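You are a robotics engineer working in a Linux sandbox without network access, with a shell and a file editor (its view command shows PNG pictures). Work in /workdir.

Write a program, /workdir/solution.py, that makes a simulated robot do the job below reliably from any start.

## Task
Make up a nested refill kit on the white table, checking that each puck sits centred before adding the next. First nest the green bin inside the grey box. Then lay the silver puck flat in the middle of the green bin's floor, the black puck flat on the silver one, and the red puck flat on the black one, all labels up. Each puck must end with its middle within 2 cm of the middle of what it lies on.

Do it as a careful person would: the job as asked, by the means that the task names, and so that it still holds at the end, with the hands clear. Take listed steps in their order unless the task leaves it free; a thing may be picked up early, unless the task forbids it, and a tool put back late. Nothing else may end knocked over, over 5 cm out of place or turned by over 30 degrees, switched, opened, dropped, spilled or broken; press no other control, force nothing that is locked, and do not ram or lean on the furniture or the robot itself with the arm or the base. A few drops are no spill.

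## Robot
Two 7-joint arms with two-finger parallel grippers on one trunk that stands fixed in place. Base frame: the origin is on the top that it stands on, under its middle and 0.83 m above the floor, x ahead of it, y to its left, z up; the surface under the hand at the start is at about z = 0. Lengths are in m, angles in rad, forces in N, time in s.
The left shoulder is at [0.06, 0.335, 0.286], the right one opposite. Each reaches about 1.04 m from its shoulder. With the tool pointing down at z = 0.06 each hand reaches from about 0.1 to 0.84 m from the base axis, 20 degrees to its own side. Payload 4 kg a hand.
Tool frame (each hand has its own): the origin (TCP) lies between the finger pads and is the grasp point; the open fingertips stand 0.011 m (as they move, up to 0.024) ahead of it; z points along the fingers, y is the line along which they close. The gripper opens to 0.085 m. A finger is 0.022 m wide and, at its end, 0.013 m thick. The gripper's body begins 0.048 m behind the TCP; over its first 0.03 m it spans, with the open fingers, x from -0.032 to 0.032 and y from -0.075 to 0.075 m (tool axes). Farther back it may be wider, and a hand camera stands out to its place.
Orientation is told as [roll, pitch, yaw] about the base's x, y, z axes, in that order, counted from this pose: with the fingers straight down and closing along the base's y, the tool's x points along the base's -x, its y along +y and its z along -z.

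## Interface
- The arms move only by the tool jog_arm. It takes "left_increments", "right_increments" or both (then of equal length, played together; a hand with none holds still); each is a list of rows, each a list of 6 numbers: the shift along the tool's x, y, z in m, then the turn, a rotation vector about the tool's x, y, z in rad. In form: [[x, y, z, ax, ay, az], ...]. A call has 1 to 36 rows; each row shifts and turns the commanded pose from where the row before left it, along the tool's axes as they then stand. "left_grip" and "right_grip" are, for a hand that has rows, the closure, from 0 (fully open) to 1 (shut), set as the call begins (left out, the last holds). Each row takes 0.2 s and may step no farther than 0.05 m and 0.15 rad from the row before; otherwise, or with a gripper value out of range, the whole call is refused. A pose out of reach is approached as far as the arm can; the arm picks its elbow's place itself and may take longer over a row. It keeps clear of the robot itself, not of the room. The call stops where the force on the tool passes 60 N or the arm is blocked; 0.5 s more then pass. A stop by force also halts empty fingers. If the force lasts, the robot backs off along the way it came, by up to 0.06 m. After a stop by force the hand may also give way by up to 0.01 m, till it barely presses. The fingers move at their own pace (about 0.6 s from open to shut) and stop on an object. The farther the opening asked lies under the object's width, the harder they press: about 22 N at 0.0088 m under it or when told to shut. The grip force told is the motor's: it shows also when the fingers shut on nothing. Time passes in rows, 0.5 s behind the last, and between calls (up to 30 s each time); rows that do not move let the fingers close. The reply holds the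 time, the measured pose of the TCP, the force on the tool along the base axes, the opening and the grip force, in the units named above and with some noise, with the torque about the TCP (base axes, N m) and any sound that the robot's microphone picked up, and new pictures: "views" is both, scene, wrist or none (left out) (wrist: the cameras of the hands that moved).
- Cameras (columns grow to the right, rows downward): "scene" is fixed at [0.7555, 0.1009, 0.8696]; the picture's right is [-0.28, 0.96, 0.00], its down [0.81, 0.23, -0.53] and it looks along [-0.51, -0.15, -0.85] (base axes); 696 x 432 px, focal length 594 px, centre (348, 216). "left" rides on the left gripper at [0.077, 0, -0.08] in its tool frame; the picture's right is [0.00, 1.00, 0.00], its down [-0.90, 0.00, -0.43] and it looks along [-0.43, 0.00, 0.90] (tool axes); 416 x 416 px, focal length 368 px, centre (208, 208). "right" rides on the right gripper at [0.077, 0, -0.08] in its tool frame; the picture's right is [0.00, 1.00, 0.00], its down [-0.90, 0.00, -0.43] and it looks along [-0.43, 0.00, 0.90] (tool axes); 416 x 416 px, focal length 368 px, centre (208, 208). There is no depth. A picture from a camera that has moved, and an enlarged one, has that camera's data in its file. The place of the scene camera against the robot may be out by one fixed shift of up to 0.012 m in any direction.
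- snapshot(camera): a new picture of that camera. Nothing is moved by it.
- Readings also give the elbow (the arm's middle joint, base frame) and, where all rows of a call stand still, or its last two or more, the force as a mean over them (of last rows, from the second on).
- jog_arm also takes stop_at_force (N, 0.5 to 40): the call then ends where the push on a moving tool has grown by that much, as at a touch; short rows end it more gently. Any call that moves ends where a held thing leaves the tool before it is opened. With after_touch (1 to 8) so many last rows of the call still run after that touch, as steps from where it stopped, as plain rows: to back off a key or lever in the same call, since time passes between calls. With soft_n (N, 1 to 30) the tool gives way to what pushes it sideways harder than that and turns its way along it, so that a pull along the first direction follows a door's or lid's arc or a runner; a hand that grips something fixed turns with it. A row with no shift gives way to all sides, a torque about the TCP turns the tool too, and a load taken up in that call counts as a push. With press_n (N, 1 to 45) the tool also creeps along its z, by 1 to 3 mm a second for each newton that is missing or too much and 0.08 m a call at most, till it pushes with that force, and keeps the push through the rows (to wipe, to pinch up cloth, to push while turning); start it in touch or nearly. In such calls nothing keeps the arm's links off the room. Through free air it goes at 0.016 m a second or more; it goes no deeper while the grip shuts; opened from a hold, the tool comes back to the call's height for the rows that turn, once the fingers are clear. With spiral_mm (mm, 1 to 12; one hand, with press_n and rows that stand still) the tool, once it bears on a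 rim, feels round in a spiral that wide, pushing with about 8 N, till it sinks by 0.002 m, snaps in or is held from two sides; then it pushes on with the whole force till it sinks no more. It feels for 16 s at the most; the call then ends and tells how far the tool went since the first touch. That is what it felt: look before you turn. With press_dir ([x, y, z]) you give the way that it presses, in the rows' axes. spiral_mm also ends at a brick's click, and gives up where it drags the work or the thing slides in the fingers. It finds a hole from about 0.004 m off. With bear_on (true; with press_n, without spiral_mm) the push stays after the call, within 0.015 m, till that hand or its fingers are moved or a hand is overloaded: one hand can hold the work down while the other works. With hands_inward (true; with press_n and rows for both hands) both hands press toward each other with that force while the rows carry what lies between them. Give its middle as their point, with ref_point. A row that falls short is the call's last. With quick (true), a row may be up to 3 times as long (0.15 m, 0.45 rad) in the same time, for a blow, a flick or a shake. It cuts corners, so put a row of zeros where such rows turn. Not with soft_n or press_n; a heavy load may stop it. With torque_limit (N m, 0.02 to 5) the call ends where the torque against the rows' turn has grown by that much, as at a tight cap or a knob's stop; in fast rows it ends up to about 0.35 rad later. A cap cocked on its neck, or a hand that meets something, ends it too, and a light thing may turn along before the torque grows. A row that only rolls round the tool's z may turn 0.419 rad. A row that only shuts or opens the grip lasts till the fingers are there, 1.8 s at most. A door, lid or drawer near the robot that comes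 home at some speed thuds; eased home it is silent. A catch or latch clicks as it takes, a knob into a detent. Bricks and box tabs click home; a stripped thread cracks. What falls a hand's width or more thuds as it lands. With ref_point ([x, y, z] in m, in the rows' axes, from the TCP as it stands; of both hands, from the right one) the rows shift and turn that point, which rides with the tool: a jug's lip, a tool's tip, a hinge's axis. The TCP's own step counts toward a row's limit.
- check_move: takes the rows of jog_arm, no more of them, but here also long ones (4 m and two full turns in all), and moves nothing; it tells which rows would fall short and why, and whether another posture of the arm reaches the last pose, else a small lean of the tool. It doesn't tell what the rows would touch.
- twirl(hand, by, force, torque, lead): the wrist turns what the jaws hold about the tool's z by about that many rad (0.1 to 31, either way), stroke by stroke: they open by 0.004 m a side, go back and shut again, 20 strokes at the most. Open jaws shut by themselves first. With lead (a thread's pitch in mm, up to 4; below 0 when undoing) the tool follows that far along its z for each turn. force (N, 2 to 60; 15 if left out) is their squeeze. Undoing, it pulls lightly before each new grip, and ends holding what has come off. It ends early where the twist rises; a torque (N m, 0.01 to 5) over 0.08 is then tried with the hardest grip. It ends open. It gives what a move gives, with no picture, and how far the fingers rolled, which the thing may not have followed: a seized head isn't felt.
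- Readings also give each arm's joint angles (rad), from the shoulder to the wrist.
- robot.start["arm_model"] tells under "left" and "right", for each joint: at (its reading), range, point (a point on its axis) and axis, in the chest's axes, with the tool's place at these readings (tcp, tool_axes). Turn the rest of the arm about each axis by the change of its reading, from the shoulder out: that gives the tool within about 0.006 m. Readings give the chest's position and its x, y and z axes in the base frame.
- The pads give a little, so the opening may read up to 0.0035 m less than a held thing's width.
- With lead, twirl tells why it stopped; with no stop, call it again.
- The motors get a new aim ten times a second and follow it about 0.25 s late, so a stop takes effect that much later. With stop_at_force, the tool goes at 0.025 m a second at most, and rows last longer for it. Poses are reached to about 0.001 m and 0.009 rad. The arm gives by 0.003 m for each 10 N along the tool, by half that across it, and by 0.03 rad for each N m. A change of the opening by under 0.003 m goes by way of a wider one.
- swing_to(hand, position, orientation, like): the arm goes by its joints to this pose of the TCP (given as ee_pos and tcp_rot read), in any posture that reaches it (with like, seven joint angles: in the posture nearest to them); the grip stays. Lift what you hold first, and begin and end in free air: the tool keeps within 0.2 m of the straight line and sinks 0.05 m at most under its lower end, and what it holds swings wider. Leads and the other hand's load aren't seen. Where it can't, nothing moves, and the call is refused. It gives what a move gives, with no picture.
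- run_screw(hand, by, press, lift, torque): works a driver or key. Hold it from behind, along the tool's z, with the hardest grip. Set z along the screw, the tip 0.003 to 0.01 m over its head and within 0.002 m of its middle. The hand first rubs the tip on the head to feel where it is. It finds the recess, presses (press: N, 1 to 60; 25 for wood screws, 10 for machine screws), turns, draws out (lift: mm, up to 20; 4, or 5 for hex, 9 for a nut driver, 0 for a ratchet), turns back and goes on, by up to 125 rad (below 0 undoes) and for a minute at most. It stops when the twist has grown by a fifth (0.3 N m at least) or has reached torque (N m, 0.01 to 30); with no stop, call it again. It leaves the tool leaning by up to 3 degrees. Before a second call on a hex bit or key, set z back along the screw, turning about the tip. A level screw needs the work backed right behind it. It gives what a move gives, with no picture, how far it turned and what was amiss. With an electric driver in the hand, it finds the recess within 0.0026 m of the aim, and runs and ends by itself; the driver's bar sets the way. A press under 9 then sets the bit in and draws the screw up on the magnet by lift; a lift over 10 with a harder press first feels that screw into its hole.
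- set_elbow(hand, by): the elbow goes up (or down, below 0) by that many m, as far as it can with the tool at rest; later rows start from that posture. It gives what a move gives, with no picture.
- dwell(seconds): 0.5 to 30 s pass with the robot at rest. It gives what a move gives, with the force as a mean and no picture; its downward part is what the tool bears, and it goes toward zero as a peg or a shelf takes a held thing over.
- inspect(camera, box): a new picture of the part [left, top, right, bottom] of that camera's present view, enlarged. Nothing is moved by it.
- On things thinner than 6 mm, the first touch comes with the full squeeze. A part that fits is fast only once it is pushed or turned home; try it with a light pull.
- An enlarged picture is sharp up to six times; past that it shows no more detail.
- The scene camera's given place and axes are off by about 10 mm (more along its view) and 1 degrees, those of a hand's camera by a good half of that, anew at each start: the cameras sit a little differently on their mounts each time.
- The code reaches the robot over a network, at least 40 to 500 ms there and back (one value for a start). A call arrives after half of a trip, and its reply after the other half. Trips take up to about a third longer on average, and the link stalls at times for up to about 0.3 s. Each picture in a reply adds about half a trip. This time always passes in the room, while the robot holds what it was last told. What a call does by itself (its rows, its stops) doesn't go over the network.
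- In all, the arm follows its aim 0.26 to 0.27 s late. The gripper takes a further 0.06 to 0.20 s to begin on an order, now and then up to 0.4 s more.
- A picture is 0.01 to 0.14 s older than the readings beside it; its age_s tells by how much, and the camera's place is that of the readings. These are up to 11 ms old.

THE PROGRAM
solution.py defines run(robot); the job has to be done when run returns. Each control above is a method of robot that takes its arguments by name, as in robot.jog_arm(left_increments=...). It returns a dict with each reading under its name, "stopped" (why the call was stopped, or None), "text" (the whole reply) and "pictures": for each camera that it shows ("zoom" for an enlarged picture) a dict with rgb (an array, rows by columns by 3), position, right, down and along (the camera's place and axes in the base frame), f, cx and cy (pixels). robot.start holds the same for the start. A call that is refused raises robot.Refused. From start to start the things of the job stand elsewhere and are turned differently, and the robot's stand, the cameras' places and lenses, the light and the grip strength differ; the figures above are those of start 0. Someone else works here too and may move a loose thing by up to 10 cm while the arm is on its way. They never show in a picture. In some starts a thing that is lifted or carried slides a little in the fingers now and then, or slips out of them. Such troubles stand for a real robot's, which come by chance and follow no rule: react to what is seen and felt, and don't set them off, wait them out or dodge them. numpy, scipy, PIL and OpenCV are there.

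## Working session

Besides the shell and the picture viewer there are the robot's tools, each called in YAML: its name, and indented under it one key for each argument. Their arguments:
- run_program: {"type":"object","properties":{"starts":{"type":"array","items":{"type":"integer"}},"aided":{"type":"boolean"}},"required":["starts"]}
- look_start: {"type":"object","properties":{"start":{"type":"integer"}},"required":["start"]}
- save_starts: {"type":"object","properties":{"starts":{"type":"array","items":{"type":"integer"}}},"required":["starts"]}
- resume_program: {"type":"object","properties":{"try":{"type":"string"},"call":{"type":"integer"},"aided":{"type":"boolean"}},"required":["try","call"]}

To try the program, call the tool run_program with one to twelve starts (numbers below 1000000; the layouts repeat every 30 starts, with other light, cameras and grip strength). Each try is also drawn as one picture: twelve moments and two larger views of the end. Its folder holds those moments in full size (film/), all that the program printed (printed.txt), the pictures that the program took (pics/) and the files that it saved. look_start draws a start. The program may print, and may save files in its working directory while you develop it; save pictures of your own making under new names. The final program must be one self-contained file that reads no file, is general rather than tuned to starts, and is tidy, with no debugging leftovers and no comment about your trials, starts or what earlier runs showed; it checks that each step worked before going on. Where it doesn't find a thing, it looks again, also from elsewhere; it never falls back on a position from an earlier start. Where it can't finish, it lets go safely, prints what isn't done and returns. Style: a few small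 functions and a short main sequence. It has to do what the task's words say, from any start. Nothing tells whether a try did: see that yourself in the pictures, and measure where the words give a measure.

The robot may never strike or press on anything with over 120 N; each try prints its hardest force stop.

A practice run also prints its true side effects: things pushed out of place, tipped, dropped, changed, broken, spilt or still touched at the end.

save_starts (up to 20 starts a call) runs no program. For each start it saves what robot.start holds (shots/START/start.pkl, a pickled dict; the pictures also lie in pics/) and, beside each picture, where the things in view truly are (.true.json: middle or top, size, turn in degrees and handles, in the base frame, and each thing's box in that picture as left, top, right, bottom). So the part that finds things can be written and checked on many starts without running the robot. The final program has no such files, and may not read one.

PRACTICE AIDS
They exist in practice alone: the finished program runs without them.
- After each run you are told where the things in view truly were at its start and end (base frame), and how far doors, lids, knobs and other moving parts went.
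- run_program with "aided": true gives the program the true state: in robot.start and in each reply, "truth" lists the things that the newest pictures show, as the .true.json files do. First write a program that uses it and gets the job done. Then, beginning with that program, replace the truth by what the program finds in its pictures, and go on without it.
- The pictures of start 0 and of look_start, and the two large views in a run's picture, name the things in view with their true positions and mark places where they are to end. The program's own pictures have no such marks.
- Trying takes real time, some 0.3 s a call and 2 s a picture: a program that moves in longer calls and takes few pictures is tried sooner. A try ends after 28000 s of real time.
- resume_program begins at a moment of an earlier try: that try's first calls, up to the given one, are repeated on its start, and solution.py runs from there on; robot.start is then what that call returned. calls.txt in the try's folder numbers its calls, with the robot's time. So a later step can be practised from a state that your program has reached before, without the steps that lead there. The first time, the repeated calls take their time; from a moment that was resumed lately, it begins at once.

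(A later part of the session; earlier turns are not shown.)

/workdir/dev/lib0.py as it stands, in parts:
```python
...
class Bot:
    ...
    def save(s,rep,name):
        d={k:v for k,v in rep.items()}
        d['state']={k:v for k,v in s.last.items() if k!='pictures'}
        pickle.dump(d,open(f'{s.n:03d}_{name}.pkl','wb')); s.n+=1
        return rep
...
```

run_program:
  starts: [204,205,206,207,208,209,210,211,212,213,214,222]

```text
start 204: the program ran to its end; ended at 276 s after 97 calls; force stops 0; side effects: none; picture: runs/034_start204/film.png
truly, at the start (base frame, m): parts bin middle [0.185, 0.724, 0.036], turned -29.0 degrees; spare box top [0.2, 0.479, 0.004], turned -88.0 degrees; puck middle [0.43, 0.467, 0.01], turned -97.0 degrees; first green parts bin top [0.184, 0.724, 0.003], turned -29.0 degrees; puck middle [0.182, 0.28, 0.01], turned 74.0 degrees; puck middle [0.279, 0.168, 0.01], turned -52.0 degrees; hex key set middle [0.55, 0.0, 0.014], turned -100.0 degrees; spray bottle middle [0.47, -0.22, 0.135], turned -90.0 degrees; cross screwdriver middle [0.472, 0.25, 0.015], turned -84.0 degrees; parts box middle [0.2, 0.479, 0.03], turned -88.0 degrees
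truly, at the end (base frame, m): parts bin middle [0.204, 0.485, 0.04], turned 2.0 degrees; spare box top [0.2, 0.479, 0.004], turned -88.0 degrees; puck middle [0.194, 0.474, 0.017], turned -23.0 degrees; first green parts bin top [0.204, 0.485, 0.007], turned 2.0 degrees; puck middle [0.193, 0.472, 0.036], turned -175.0 degrees; puck middle [0.194, 0.474, 0.054], turned 23.0 degrees; parts box middle [0.2, 0.479, 0.03], turned -88.0 degrees; sponge middle [0.28, -0.23, 0.016]; spray bottle middle [0.47, -0.22, 0.135], turned -90.0 degrees
truly, parts that move: spray bottle trigger turns from 0 (shut) to 20 (open) degrees: -0 at the start, -0 to -0 on the way, -0 at the end
Trouble: the red is not where it was
The bin sits on the box, 7 mm off its middle.
The silver sits on the bin, 10 mm off its middle.
The black sits on the silver, 2 mm off its middle.
The red sits on the black, 2 mm off its middle.

start 205: the program ran to its end; ended at 262 s after 96 calls; force stops 0; side effects: none; picture: runs/034_start205/film.png
truly, at the start (base frame, m): parts bin middle [0.213, 0.303, 0.036], turned -7.0 degrees; spare box top [0.355, 0.025, 0.004], turned 175.0 degrees; puck middle [0.442, -0.16, 0.01], turned 58.0 degrees; puck middle [0.2, -0.068, 0.01], turned -67.0 degrees; puck middle [0.346, -0.221, 0.01], turned 90.0 degrees; cross screwdriver middle [0.51, -0.101, 0.015], turned -84.0 degrees; ring binder middle [0.55, 0.5, 0.159], turned -90.0 degrees; parts box middle [0.355, 0.025, 0.03], turned 175.0 degrees; clipboard middle [0.61, 0.249, 0.009], turned 0.0 degrees; hex key set middle [0.55, -0.4, 0.014], turned -100.0 degrees
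truly, at the end (base frame, m): parts bin middle [0.353, 0.023, 0.04], turned -96.0 degrees; puck middle [0.354, 0.031, 0.017], turned 160.0 degrees; first green parts bin top [0.353, 0.024, 0.007], turned -96.0 degrees; puck middle [0.355, 0.034, 0.036], turned -43.0 degrees; puck middle [0.354, 0.033, 0.054], turned 90.0 degrees; spray bottle trigger middle [0.47, -0.583, 0.225], turned to -0.0 degrees (shut 0.0, open 20.0)
truly, parts that move: spray bottle trigger turns from 0 (shut) to 20 (open) degrees: -0 at the start, -0 to -0 on the way, -0 at the end
Trouble: the silver is not in the fingers
The bin sits on the box, 4 mm off its middle.
The silver sits on the bin, 8 mm off its middle.
The black sits on the silver, 2 mm off its middle.
The red sits on the black, 1 mm off its middle.

start 206: the program ran to its end; ended at 369 s after 122 calls; force stops 0; side effects: none; picture: runs/034_start206/film.png
truly, at the start (base frame, m): parts bin middle [0.267, 0.332, 0.036], turned 82.0 degrees; spare box top [0.202, 0.114, 0.004], turned -92.0 degrees; puck middle [0.262, -0.039, 0.01], turned -142.0 degrees; first green parts bin top [0.267, 0.331, 0.003], turned 82.0 degrees; puck middle [0.051, 0.094, 0.01], turned -89.0 degrees; puck middle [0.203, -0.166, 0.01], turned 71.0 degrees; ring binder middle [0.5, 0.5, 0.159], turned -90.0 degrees; parts box middle [0.202, 0.114, 0.03], turned -92.0 degrees; cross screwdriver middle [0.352, -0.15, 0.015], turned -84.0 degrees; clipboard middle [0.452, 0.2, 0.009], turned 0.0 degrees
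truly, at the end (base frame, m): parts bin middle [0.201, 0.116, 0.04], turned -2.0 degrees; spare box top [0.202, 0.114, 0.004], turned -92.0 degrees; puck middle [0.192, 0.114, 0.017], turned -111.0 degrees; first green parts bin top [0.2, 0.116, 0.007], turned -2.0 degrees; puck middle [0.188, 0.116, 0.036], turned 4.0 degrees; puck middle [0.188, 0.12, 0.054], turned 140.0 degrees; spray bottle trigger middle [0.42, -0.583, 0.225], turned to -0.0 degrees (shut 0.0, open 20.0); ring binder middle [0.5, 0.5, 0.159], turned -90.0 degrees
truly, parts that move: spray bottle trigger turns from 0 (shut) to 20 (open) degrees: -0 at the start, -0 to -0 on the way, -0 at the end
Trouble: the silver is not in the fingers
The bin sits on the box, 3 mm off its middle.
The silver sits on the bin, 9 mm off its middle.
The black sits on the silver, 6 mm off its middle.
The red sits on the black, 1 mm off its middle.

start 207: the program ran to its end; ended at 274 s after 98 calls; force stops 0; side effects: none; picture: runs/034_start207/film.png
truly, at the start (base frame, m): parts bin middle [0.363, 0.282, 0.036], turned -96.0 degrees; puck middle [0.533, -0.243, 0.01], turned 142.0 degrees; first green parts bin top [0.363, 0.283, 0.003], turned -96.0 degrees; puck middle [0.121, -0.239, 0.01], turned -68.0 degrees; puck middle [0.255, -0.3, 0.01], turned 132.0 degrees; cross screwdriver middle [0.446, -0.2, 0.015], turned -84.0 degrees; parts box middle [0.198, 0.036, 0.03], turned 13.0 degrees; clipboard middle [0.546, 0.15, 0.009], turned 0.0 degrees; hex key set middle [0.55, -0.45, 0.014], turned -100.0 degrees; ring binder middle [0.55, 0.45, 0.159], turned -90.0 degrees
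truly, at the end (base frame, m): parts bin middle [0.194, 0.034, 0.04], turned -77.0 degrees; spare box top [0.198, 0.036, 0.004], turned 13.0 degrees; puck middle [0.193, 0.042, 0.017], turned -157.0 degrees; first green parts bin top [0.193, 0.035, 0.007], turned -77.0 degrees; puck middle [0.194, 0.044, 0.036], turned -73.0 degrees; puck middle [0.192, 0.041, 0.054], turned 88.0 degrees; spray bottle trigger middle [0.47, -0.633, 0.225], turned to -0.0 degrees (shut 0.0, open 20.0)
truly, parts that move: spray bottle trigger turns from 0 (shut) to 20 (open) degrees: -0 at the start, -0 to -0 on the way, -0 at the end
Trouble: the silver is not in the fingers
The bin sits on the box, 2 mm off its middle.
The silver sits on the bin, 5 mm off its middle.
The black sits on the silver, 3 mm off its middle.
The red sits on the black, 3 mm off its middle.

start 208: the program ran to its end; ended at 362 s after 127 calls; force stops 0; side effects: none; picture: runs/034_start208/film.png
truly, at the start (base frame, m): parts bin middle [0.168, 0.569, 0.036], turned 72.0 degrees; spare box top [0.226, 0.313, 0.004], turned 169.0 degrees; puck middle [0.394, 0.002, 0.01], turned -121.0 degrees; first green parts bin top [0.167, 0.569, 0.003], turned 72.0 degrees; puck middle [0.257, 0.142, 0.01], turned 146.0 degrees; puck middle [0.315, -0.238, 0.01], turned -47.0 degrees; cross screwdriver middle [0.51, 0.033, 0.015], turned -84.0 degrees; parts box middle [0.226, 0.313, 0.03], turned 169.0 degrees
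truly, at the end (base frame, m): parts bin middle [0.219, 0.316, 0.04], turned 78.0 degrees; spare box top [0.226, 0.313, 0.004], turned 169.0 degrees; first green parts bin top [0.218, 0.316, 0.007], turned 78.0 degrees; puck middle [0.22, 0.307, 0.036], turned -158.0 degrees; puck middle [0.221, 0.307, 0.054], turned -37.0 degrees; spray bottle trigger middle [0.47, -0.483, 0.225], turned to -0.0 degrees (shut 0.0, open 20.0); spray bottle middle [0.47, -0.52, 0.135], turned -90.0 degrees; parts box middle [0.226, 0.313, 0.03], turned 169.0 degrees; sponge middle [0.28, -0.53, 0.016]
truly, parts that move: spray bottle trigger turns from 0 (shut) to 20 (open) degrees: -0 at the start, -0 to -0 on the way, -0 at the end
Trouble: the red is not in the fingers
Trouble: stopped in row 17 (right hand): the held thing left the tool; the commanded pose is now the measured one
Trouble: the right hand fell short
The bin sits on the box, 9 mm off its middle.
The silver sits on the bin, 10 mm off its middle.
The black sits on the silver, 2 mm off its middle.
The red sits on the black, 0 mm off its middle.

start 209: the program ran to its end; ended at 379 s after 131 calls; force stops 0; side effects: none; picture: runs/034_start209/film.png
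truly, at the start (base frame, m): parts bin middle [0.306, 0.491, 0.036], turned -65.0 degrees; spare box top [0.31, 0.216, 0.004], turned -166.0 degrees; puck middle [0.443, -0.119, 0.01], turned 164.0 degrees; puck middle [0.032, -0.087, 0.01], turned -95.0 degrees; puck middle [0.306, -0.416, 0.01], turned -86.0 degrees; ring binder middle [0.55, 0.45, 0.159], turned -90.0 degrees; parts box middle [0.31, 0.216, 0.03], turned -166.0 degrees; clipboard middle [0.61, 0.213, 0.009], turned 0.0 degrees; cross screwdriver middle [0.51, -0.137, 0.015], turned -84.0 degrees
truly, at the end (base frame, m): parts bin middle [0.304, 0.219, 0.04], turned 104.0 degrees; spare box top [0.31, 0.216, 0.004], turned -166.0 degrees; puck middle [0.308, 0.209, 0.017], turned -179.0 degrees; first green parts bin top [0.304, 0.219, 0.007], turned 104.0 degrees; puck middle [0.304, 0.208, 0.035], turned -38.0 degrees; puck middle [0.308, 0.206, 0.054], turned -18.0 degrees; spray bottle trigger middle [0.47, -0.633, 0.225], turned to -0.0 degrees (shut 0.0, open 20.0)
truly, parts that move: spray bottle trigger turns from 0 (shut) to 20 (open) degrees: -0 at the start, -0 to -0 on the way, -0 at the end
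Trouble: the black is not where it was
The bin sits on the box, 5 mm off its middle.
The silver sits on the bin, 8 mm off its middle.
The black sits on the silver, 3 mm off its middle.
The red sits on the black, 2 mm off its middle.

start 210: the program ran to its end; ended at 305 s after 116 calls; force stops 0; side effects: none; picture: runs/034_start210/film.png
truly, at the start (base frame, m): parts bin middle [0.309, 0.269, 0.036], turned -94.0 degrees; spare box top [0.211, 0.036, 0.004], turned -111.0 degrees; puck middle [0.543, -0.114, 0.01], turned 23.0 degrees; puck middle [0.131, -0.155, 0.01], turned -118.0 degrees; puck middle [0.307, -0.393, 0.01], turned 77.0 degrees; ring binder middle [0.5, 0.45, 0.159], turned -90.0 degrees; cross screwdriver middle [0.46, -0.167, 0.015], turned -84.0 degrees; clipboard middle [0.56, 0.183, 0.009], turned 0.0 degrees; parts box middle [0.211, 0.036, 0.03], turned -111.0 degrees; hex key set middle [0.5, -0.45, 0.014], turned -100.0 degrees
truly, at the end (base frame, m): parts bin middle [0.203, 0.033, 0.04], turned 159.0 degrees; spare box top [0.211, 0.036, 0.004], turned -111.0 degrees; puck middle [0.21, 0.028, 0.017], turned 110.0 degrees; first green parts bin top [0.204, 0.033, 0.007], turned 159.0 degrees; puck middle [0.212, 0.029, 0.036], turned -110.0 degrees; puck middle [0.209, 0.029, 0.054], turned 89.0 degrees; spray bottle trigger middle [0.42, -0.633, 0.225], turned to -0.0 degrees (shut 0.0, open 20.0); ring binder middle [0.5, 0.45, 0.159], turned -90.0 degrees
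truly, parts that move: spray bottle trigger turns from 0 (shut) to 20 (open) degrees: -0 at the start, -0 to -0 on the way, -0 at the end
Trouble: stopped in row 7 (right hand): the held thing left the tool; the commanded pose is now the measured one
Trouble: stopped in row 7 (right hand): the held thing left the tool; the commanded pose is now the measured one
The bin sits on the box, 4 mm off its middle.
The silver sits on the bin, 4 mm off its middle.
The black sits on the silver, 1 mm off its middle.
The red sits on the black, 3 mm off its middle.

start 211: the program ran to its end; ended at 373 s after 137 calls; force stops 0; side effects: none; picture: runs/034_start211/film.png
truly, at the start (base frame, m): parts bin middle [0.286, 0.316, 0.036], turned 31.0 degrees; spare box top [0.213, -0.001, 0.004], turned 163.0 degrees; puck middle [0.375, -0.238, 0.01], turned -23.0 degrees; first green parts bin top [0.285, 0.316, 0.003], turned 31.0 degrees; puck middle [0.308, -0.264, 0.01], turned 179.0 degrees; ring binder middle [0.55, 0.4, 0.159], turned -90.0 degrees; clipboard middle [0.545, 0.1, 0.009], turned 0.0 degrees; cross screwdriver middle [0.445, -0.25, 0.015], turned -84.0 degrees; parts box middle [0.213, -0.001, 0.03], turned 163.0 degrees
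truly, at the end (base frame, m): parts bin middle [0.211, 0.005, 0.04], turned 73.0 degrees; puck middle [0.21, -0.004, 0.036], turned 70.0 degrees; puck middle [0.213, -0.004, 0.054], turned -168.0 degrees
Trouble: the bin is not in the fingers
Trouble: stopped in row 7 (left hand): the held thing left the tool; the commanded pose is now the measured one
The bin sits on the box, 3 mm off its middle.
The silver sits on the bin, 6 mm off its middle.
The black sits on the silver, 1 mm off its middle.
The red sits on the black, 2 mm off its middle.

start 212: the program ran to its end; ended at 263 s after 102 calls; force stops 0; side effects: none; picture: runs/034_start212/film.png
truly, at the start (base frame, m): parts bin middle [0.302, 0.422, 0.036], turned -178.0 degrees; spare box top [0.224, -0.111, 0.004], turned 80.0 degrees; puck middle [0.443, -0.068, 0.01], turned -18.0 degrees; first green parts bin top [0.303, 0.422, 0.003], turned -178.0 degrees; puck middle [0.153, 0.016, 0.01], turned 72.0 degrees; puck middle [0.302, -0.266, 0.01], turned 125.0 degrees; ring binder middle [0.55, 0.5, 0.159], turned -90.0 degrees; parts box middle [0.224, -0.111, 0.03], turned 80.0 degrees; cross screwdriver middle [0.51, -0.201, 0.015], turned -84.0 degrees; clipboard middle [0.61, 0.149, 0.009], turned 0.0 degrees
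truly, at the end (base frame, m): parts bin middle [0.221, -0.107, 0.04], turned 169.0 degrees; spare box top [0.224, -0.111, 0.004], turned 80.0 degrees; puck middle [0.23, -0.117, 0.017], turned -30.0 degrees; first green parts bin top [0.222, -0.107, 0.007], turned 169.0 degrees; puck middle [0.23, -0.121, 0.036], turned 59.0 degrees; puck middle [0.229, -0.122, 0.054], turned 137.0 degrees; spray bottle trigger middle [0.47, -0.583, 0.225], turned to -0.0 degrees (shut 0.0, open 20.0)
truly, parts that move: spray bottle trigger turns from 0 (shut) to 20 (open) degrees: -0 at the start, -0 to -0 on the way, -0 at the end
Trouble: stopped in row 6 (left hand): the held thing left the tool; the commanded pose is now the measured one
The bin sits on the box, 6 mm off its middle.
The silver sits on the bin, 11 mm off its middle.
The black sits on the silver, 4 mm off its middle.
The red sits on the black, 2 mm off its middle.

start 213: the program ran to its end; ended at 235 s after 84 calls; force stops 0; side effects: none; picture: runs/034_start213/film.png
truly, at the start (base frame, m): parts bin middle [0.38, 0.382, 0.036], turned -6.0 degrees; spare box top [0.268, 0.126, 0.004], turned -72.0 degrees; puck middle [0.261, -0.024, 0.01], turned 15.0 degrees; first green parts bin top [0.379, 0.382, 0.003], turned -6.0 degrees; puck middle [0.119, -0.042, 0.01], turned 127.0 degrees; puck middle [0.147, -0.205, 0.01], turned 165.0 degrees; ring binder middle [0.55, 0.5, 0.159], turned -90.0 degrees; cross screwdriver middle [0.51, -0.076, 0.015], turned -84.0 degrees; parts box middle [0.268, 0.126, 0.03], turned -72.0 degrees
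truly, at the end (base frame, m): parts bin middle [0.272, 0.128, 0.04], turned 18.0 degrees; spare box top [0.268, 0.126, 0.004], turned -72.0 degrees; puck middle [0.263, 0.124, 0.017], turned 9.0 degrees; first green parts bin top [0.272, 0.128, 0.007], turned 18.0 degrees; puck middle [0.266, 0.123, 0.036], turned 98.0 degrees; puck middle [0.265, 0.123, 0.054], turned 50.0 degrees; spray bottle trigger middle [0.47, -0.583, 0.225], turned to -0.0 degrees (shut 0.0, open 20.0)
truly, parts that move: spray bottle trigger turns from 0 (shut) to 20 (open) degrees: -0 at the start, -0 to -0 on the way, -0 at the end
The bin sits on the box, 1 mm off its middle.
The silver sits on the bin, 8 mm off its middle.
The black sits on the silver, 2 mm off its middle.
The red sits on the black, 0 mm off its middle.

start 214: the program ran to its end; ended at 364 s after 117 calls; force stops 0; side effects: none; picture: runs/034_start214/film.png
truly, at the start (base frame, m): parts bin middle [0.307, 0.276, 0.036], turned 59.0 degrees; spare box top [0.182, 0.089, 0.004], turned -99.0 degrees; puck middle [0.341, -0.134, 0.01], turned -4.0 degrees; first green parts bin top [0.306, 0.276, 0.003], turned 59.0 degrees; puck middle [0.119, -0.055, 0.01], turned 139.0 degrees; puck middle [0.289, -0.303, 0.01], turned 63.0 degrees; cross screwdriver middle [0.46, -0.135, 0.015], turned -84.0 degrees; ring binder middle [0.5, 0.45, 0.159], turned -90.0 degrees; clipboard middle [0.56, 0.215, 0.009], turned 0.0 degrees; parts box middle [0.182, 0.089, 0.03], turned -99.0 degrees; hex key set middle [0.5, -0.45, 0.014], turned -100.0 degrees
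truly, at the end (base frame, m): parts bin middle [0.183, 0.088, 0.04], turned -9.0 degrees; spare box top [0.182, 0.089, 0.004], turned -99.0 degrees; puck middle [0.173, 0.087, 0.017], turned -13.0 degrees; first green parts bin top [0.182, 0.088, 0.007], turned -9.0 degrees; puck middle [0.175, 0.09, 0.036], turned 112.0 degrees; puck middle [0.175, 0.089, 0.054], turned -89.0 degrees; spray bottle trigger middle [0.42, -0.633, 0.225], turned to -0.0 degrees (shut 0.0, open 20.0); ring binder middle [0.5, 0.45, 0.159], turned -90.0 degrees
truly, parts that move: spray bottle trigger turns from 0 (shut) to 20 (open) degrees: -0 at the start, -0 to -0 on the way, -0 at the end
Trouble: the black is not in the fingers
Trouble: the black was out of the fingers' reach
The bin sits on the box, 0 mm off its middle.
The silver sits on the bin, 10 mm off its middle.
The black sits on the silver, 2 mm off its middle.
The red sits on the black, 1 mm off its middle.

start 222: the program ran to its end; ended at 254 s after 87 calls; force stops 0; side effects: none; picture: runs/034_start222/film.png
truly, at the start (base frame, m): parts bin middle [0.217, 0.437, 0.036], turned -115.0 degrees; spare box top [0.266, 0.032, 0.004], turned -8.0 degrees; puck middle [0.348, -0.202, 0.01], turned 119.0 degrees; first green parts bin top [0.217, 0.438, 0.003], turned -115.0 degrees; puck middle [0.104, -0.065, 0.01], turned -42.0 degrees; puck middle [0.215, -0.394, 0.01], turned 115.0 degrees; ring binder middle [0.5, 0.4, 0.159], turned -90.0 degrees; cross screwdriver middle [0.46, -0.208, 0.015], turned -84.0 degrees; clipboard middle [0.56, 0.142, 0.009], turned 0.0 degrees; parts box middle [0.266, 0.032, 0.03], turned -8.0 degrees
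truly, at the end (base frame, m): parts bin middle [0.274, 0.033, 0.04], turned 82.0 degrees; spare box top [0.273, 0.03, 0.004], turned -8.0 degrees; puck middle [0.271, 0.024, 0.017], turned 166.0 degrees; first green parts bin top [0.274, 0.032, 0.007], turned 82.0 degrees; puck middle [0.272, 0.026, 0.036], turned -43.0 degrees; ring binder middle [0.5, 0.4, 0.159], turned -90.0 degrees
truly, parts that move: spray bottle trigger turns from 0 (shut) to 20 (open) degrees: -0 at the start, -0 to -0 on the way, -0 at the end
The bin sits on the box, 1 mm off its middle.
The silver sits on the bin, 9 mm off its middle.
The black sits on the silver, 2 mm off its middle.
The red sits on the black, 2 mm off its middle.
```

View /workdir/runs/034_start222/film.png

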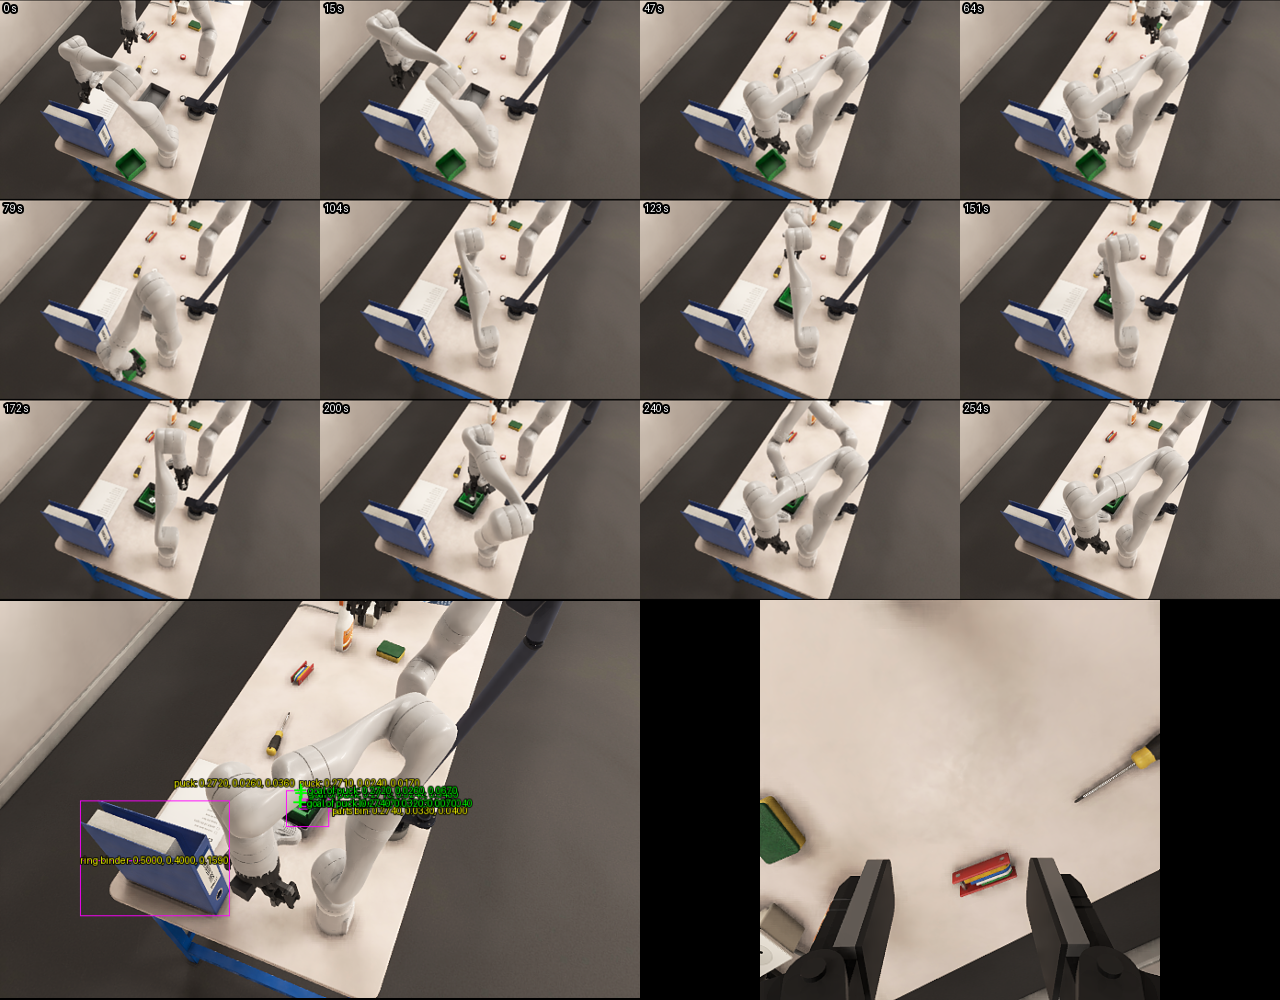

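```bash
cd /workdir; cp solution.py dev/final_v2.py; mkdir -p dev/src_v2; cp src/*.py dev/src_v2/; cat dev/mont2.py; for s in 208 211 222 214; do echo $s; ls runs/034_start$s/pics | grep png | tr '\n' ' '; echo; done; cat runs/034_start208/calls.txt | tail -50 | cut -c1-200
```

```text
import sys,glob
from PIL import Image, ImageDraw
d=sys.argv[1]; names=sys.argv[2].split(','); cols=int(sys.argv[3]) if len(sys.argv)>3 else 6; S=min(416,1560//cols)
im=Image.new('RGB',(cols*S,-(-len(names)//cols)*S))
for k,n in enumerate(names):
    f=glob.glob(f'/workdir/runs/{d}/pics/{n}_*.png')[0]
    a=Image.open(f).convert('RGB').resize((S,S)); ImageDraw.Draw(a).text((4,4),f.split('/')[-1][:-4],fill=(255,0,0)); im.paste(a,((k%cols)*S,(k//cols)*S))
im.save('/workdir/dev/m.png')
208
000_left.png 000_right.png 000_scene.png 005_right.png 008_right.png 011_left.png 014_left.png 017_left.png 020_left.png 023_left.png 026_left.png 029_left.png 034_left.png 041_left.png 044_left.png 050_right.png 053_right.png 059_right.png 062_right.png 067_right.png 070_right.png 073_right.png 079_right.png 082_right.png 086_right.png 089_right.png 092_right.png 101_right.png 104_right.png 107_right.png 117_right.png 120_right.png 123_right.png 136_right.png 139_right.png 143_right.png 148_right.png 151_right.png 155_right.png 
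211
000_left.png 000_right.png 000_scene.png 005_right.png 008_right.png 011_left.png 014_left.png 017_left.png 021_right.png 024_right.png 028_right.png 031_right.png 039_right.png 043_right.png 047_right.png 050_right.png 055_right.png 061_right.png 063_right.png 066_right.png 069_right.png 075_right.png 078_right.png 083_right.png 085_right.png 090_left.png 093_left.png 095_left.png 098_left.png 101_left.png 105_right.png 108_right.png 115_left.png 117_left.png 123_left.png 125_left.png 127_left.png 132_left.png 134_left.png 138_left.png 150_right.png 152_right.png 156_right.png 161_right.png 163_right.png 168_right.png 
222
000_left.png 000_right.png 000_scene.png 005_right.png 008_right.png 011_left.png 014_left.png 017_left.png 021_right.png 027_left.png 031_left.png 033_left.png 040_left.png 046_left.png 049_left.png 052_left.png 055_left.png 061_left.png 064_left.png 069_left.png 071_left.png 075_left.png 081_left.png 083_left.png 088_left.png 094_right.png 096_right.png 102_right.png 104_right.png 109_right.png 
214
000_left.png 000_right.png 000_scene.png 005_right.png 008_right.png 011_left.png 014_left.png 017_left.png 021_left.png 025_left.png 029_left.png 032_left.png 039_left.png 045_left.png 049_left.png 056_right.png 059_right.png 061_right.png 067_right.png 070_right.png 074_right.png 082_left.png 085_left.png 094_left.png 106_left.png 109_left.png 111_left.png 113_left.png 119_left.png 121_left.png 126_left.png 128_left.png 132_left.png 137_left.png 140_left.png 144_left.png 
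78 234.7 s snapshot
79 242.5 s jog_arm
80 242.8 s snapshot
81 247.7 s jog_arm
82 248.8 s jog_arm
83 249.0 s snapshot
84 253.4 s jog_arm
85 255.3 s jog_arm
86 257.4 s jog_arm
87 261.9 s jog_arm
88 263.6 s dwell
89 264.6 s jog_arm
90 266.0 s jog_arm
91 268.4 s jog_arm
92 268.7 s snapshot
93 276.8 s jog_arm
94 277.1 s snapshot
95 281.9 s jog_arm
96 283.1 s jog_arm
97 283.3 s snapshot
98 287.7 s jog_arm
99 289.6 s jog_arm
100 291.8 s jog_arm
101 296.1 s jog_arm
102 297.8 s dwell
103 298.8 s jog_arm
104 302.8 s jog_arm
105 308.8 s jog_arm
106 310.1 s jog_arm
107 312.1 s jog_arm
108 312.3 s snapshot
109 314.2 s jog_arm
110 321.4 s jog_arm
111 321.6 s snapshot
112 326.9 s jog_arm
113 328.1 s jog_arm
114 328.4 s snapshot
115 332.6 s jog_arm
116 334.5 s jog_arm
117 336.6 s jog_arm
118 340.8 s jog_arm
119 341.0 s snapshot
120 344.4 s jog_arm
121 344.7 s snapshot
122 350.4 s jog_arm
123 351.8 s jog_arm
124 353.1 s jog_arm
125 353.4 s snapshot
126 358.7 s jog_arm
127 362.3 s swing_to
```

```bash
cd /workdir; python3 - <<'E'
from PIL import Image, ImageDraw
import glob
sel={'208':['070','089','155'],'211':['083','132','168'],'222':['061','088','109'],'214':['074','094','144']}
S=390
im=Image.new('RGB',(4*S,3*S))
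for c,(s,ns) in enumerate(sel.items()):
    for r,n in enumerate(ns):
        f=glob.glob(f'runs/034_start{s}/pics/{n}_*.png')[0]
        a=Image.open(f).convert('RGB').resize((S,S)); ImageDraw.Draw(a).text((4,4),s+' '+f.split('/')[-1][:-4],fill=(255,0,0)); im.paste(a,(c*S,r*S))
im.save('dev/m.png')
E
```

```text
(no output)
```

View /workdir/dev/m.png

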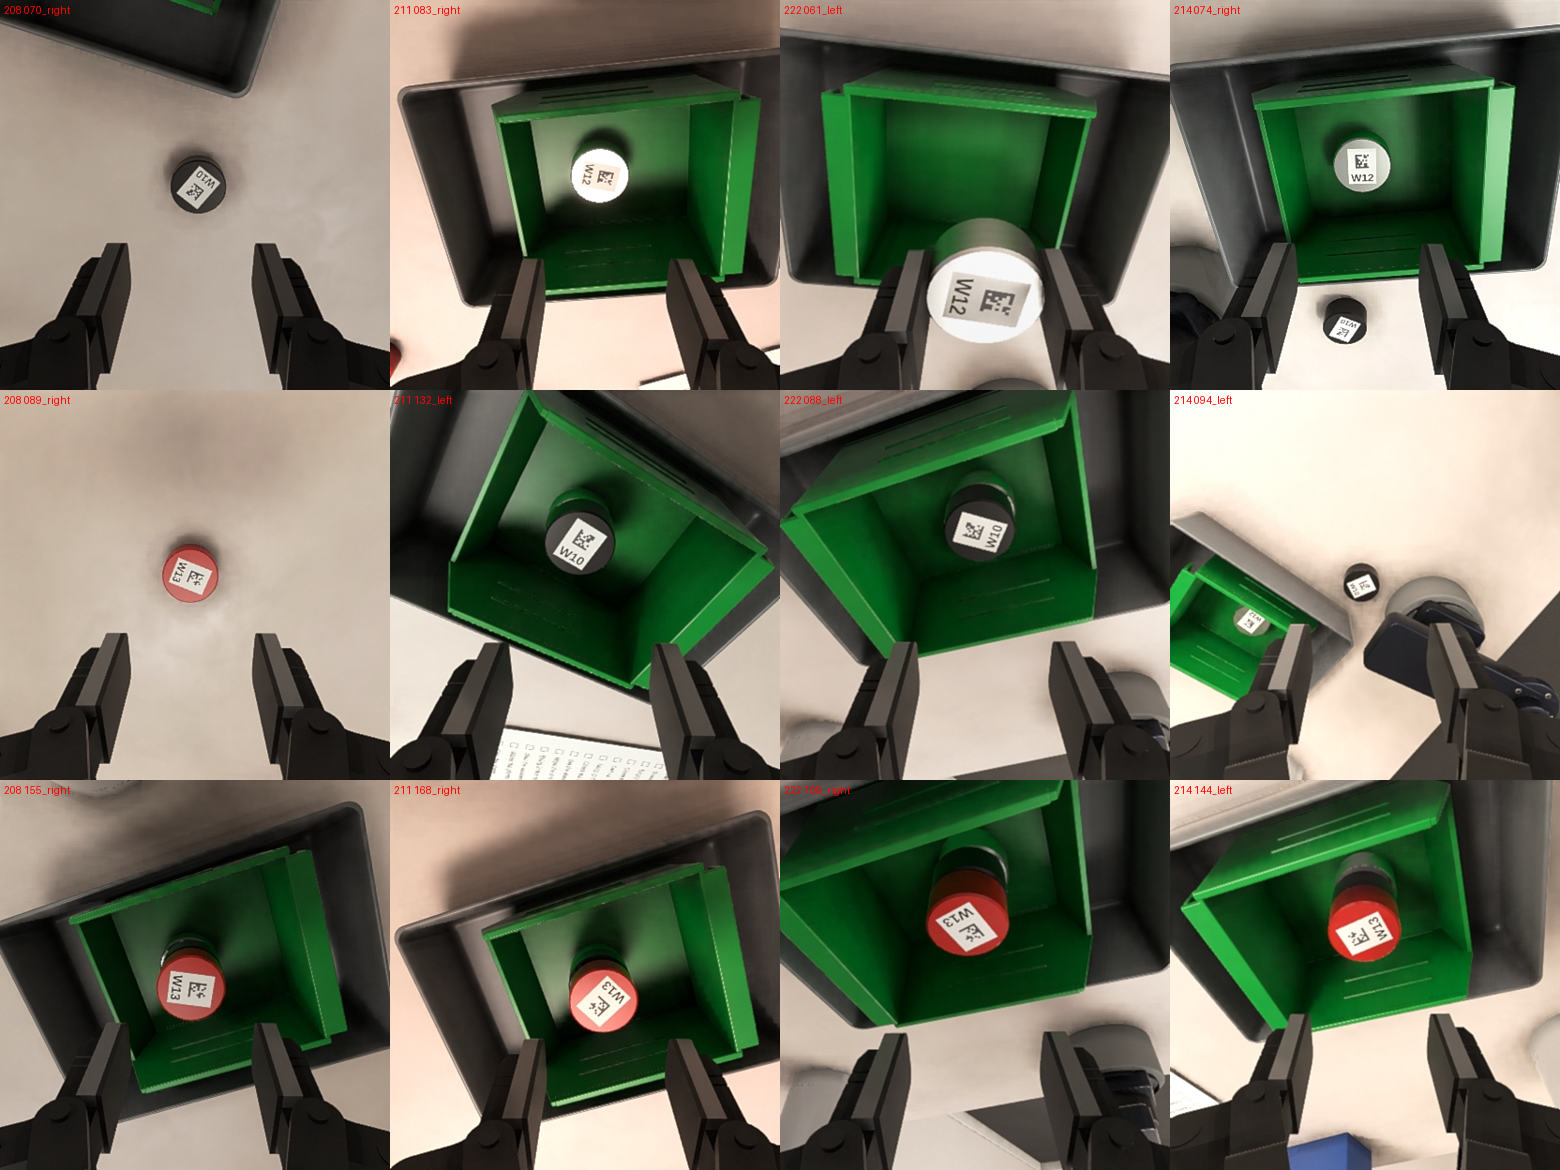

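```bash
cd /workdir; ls runs/034_start208 runs/034_start208/film; cat runs/034_start208/printed.txt; python3 dev/mont2.py 034_start208 089,092,101,104,107,117,120,123,136,139 5
```

```text
runs/034_start208:
calls.txt
film
film.png
pics
printed.txt
solution.py

runs/034_start208/film:
00_0s.png
01_36s.png
02_66s.png
03_85s.png
04_102s.png
05_130s.png
06_154s.png
07_183s.png
08_226s.png
09_258s.png
10_309s.png
11_362s.png
Trouble: the red is not in the fingers
Trouble: stopped in row 17 (right hand): the held thing left the tool; the commanded pose is now the measured one
Trouble: the right hand fell short
The bin sits on the box, 9 mm off its middle.
The silver sits on the bin, 10 mm off its middle.
The black sits on the silver, 2 mm off its middle.
The red sits on the black, 0 mm off its middle.
```

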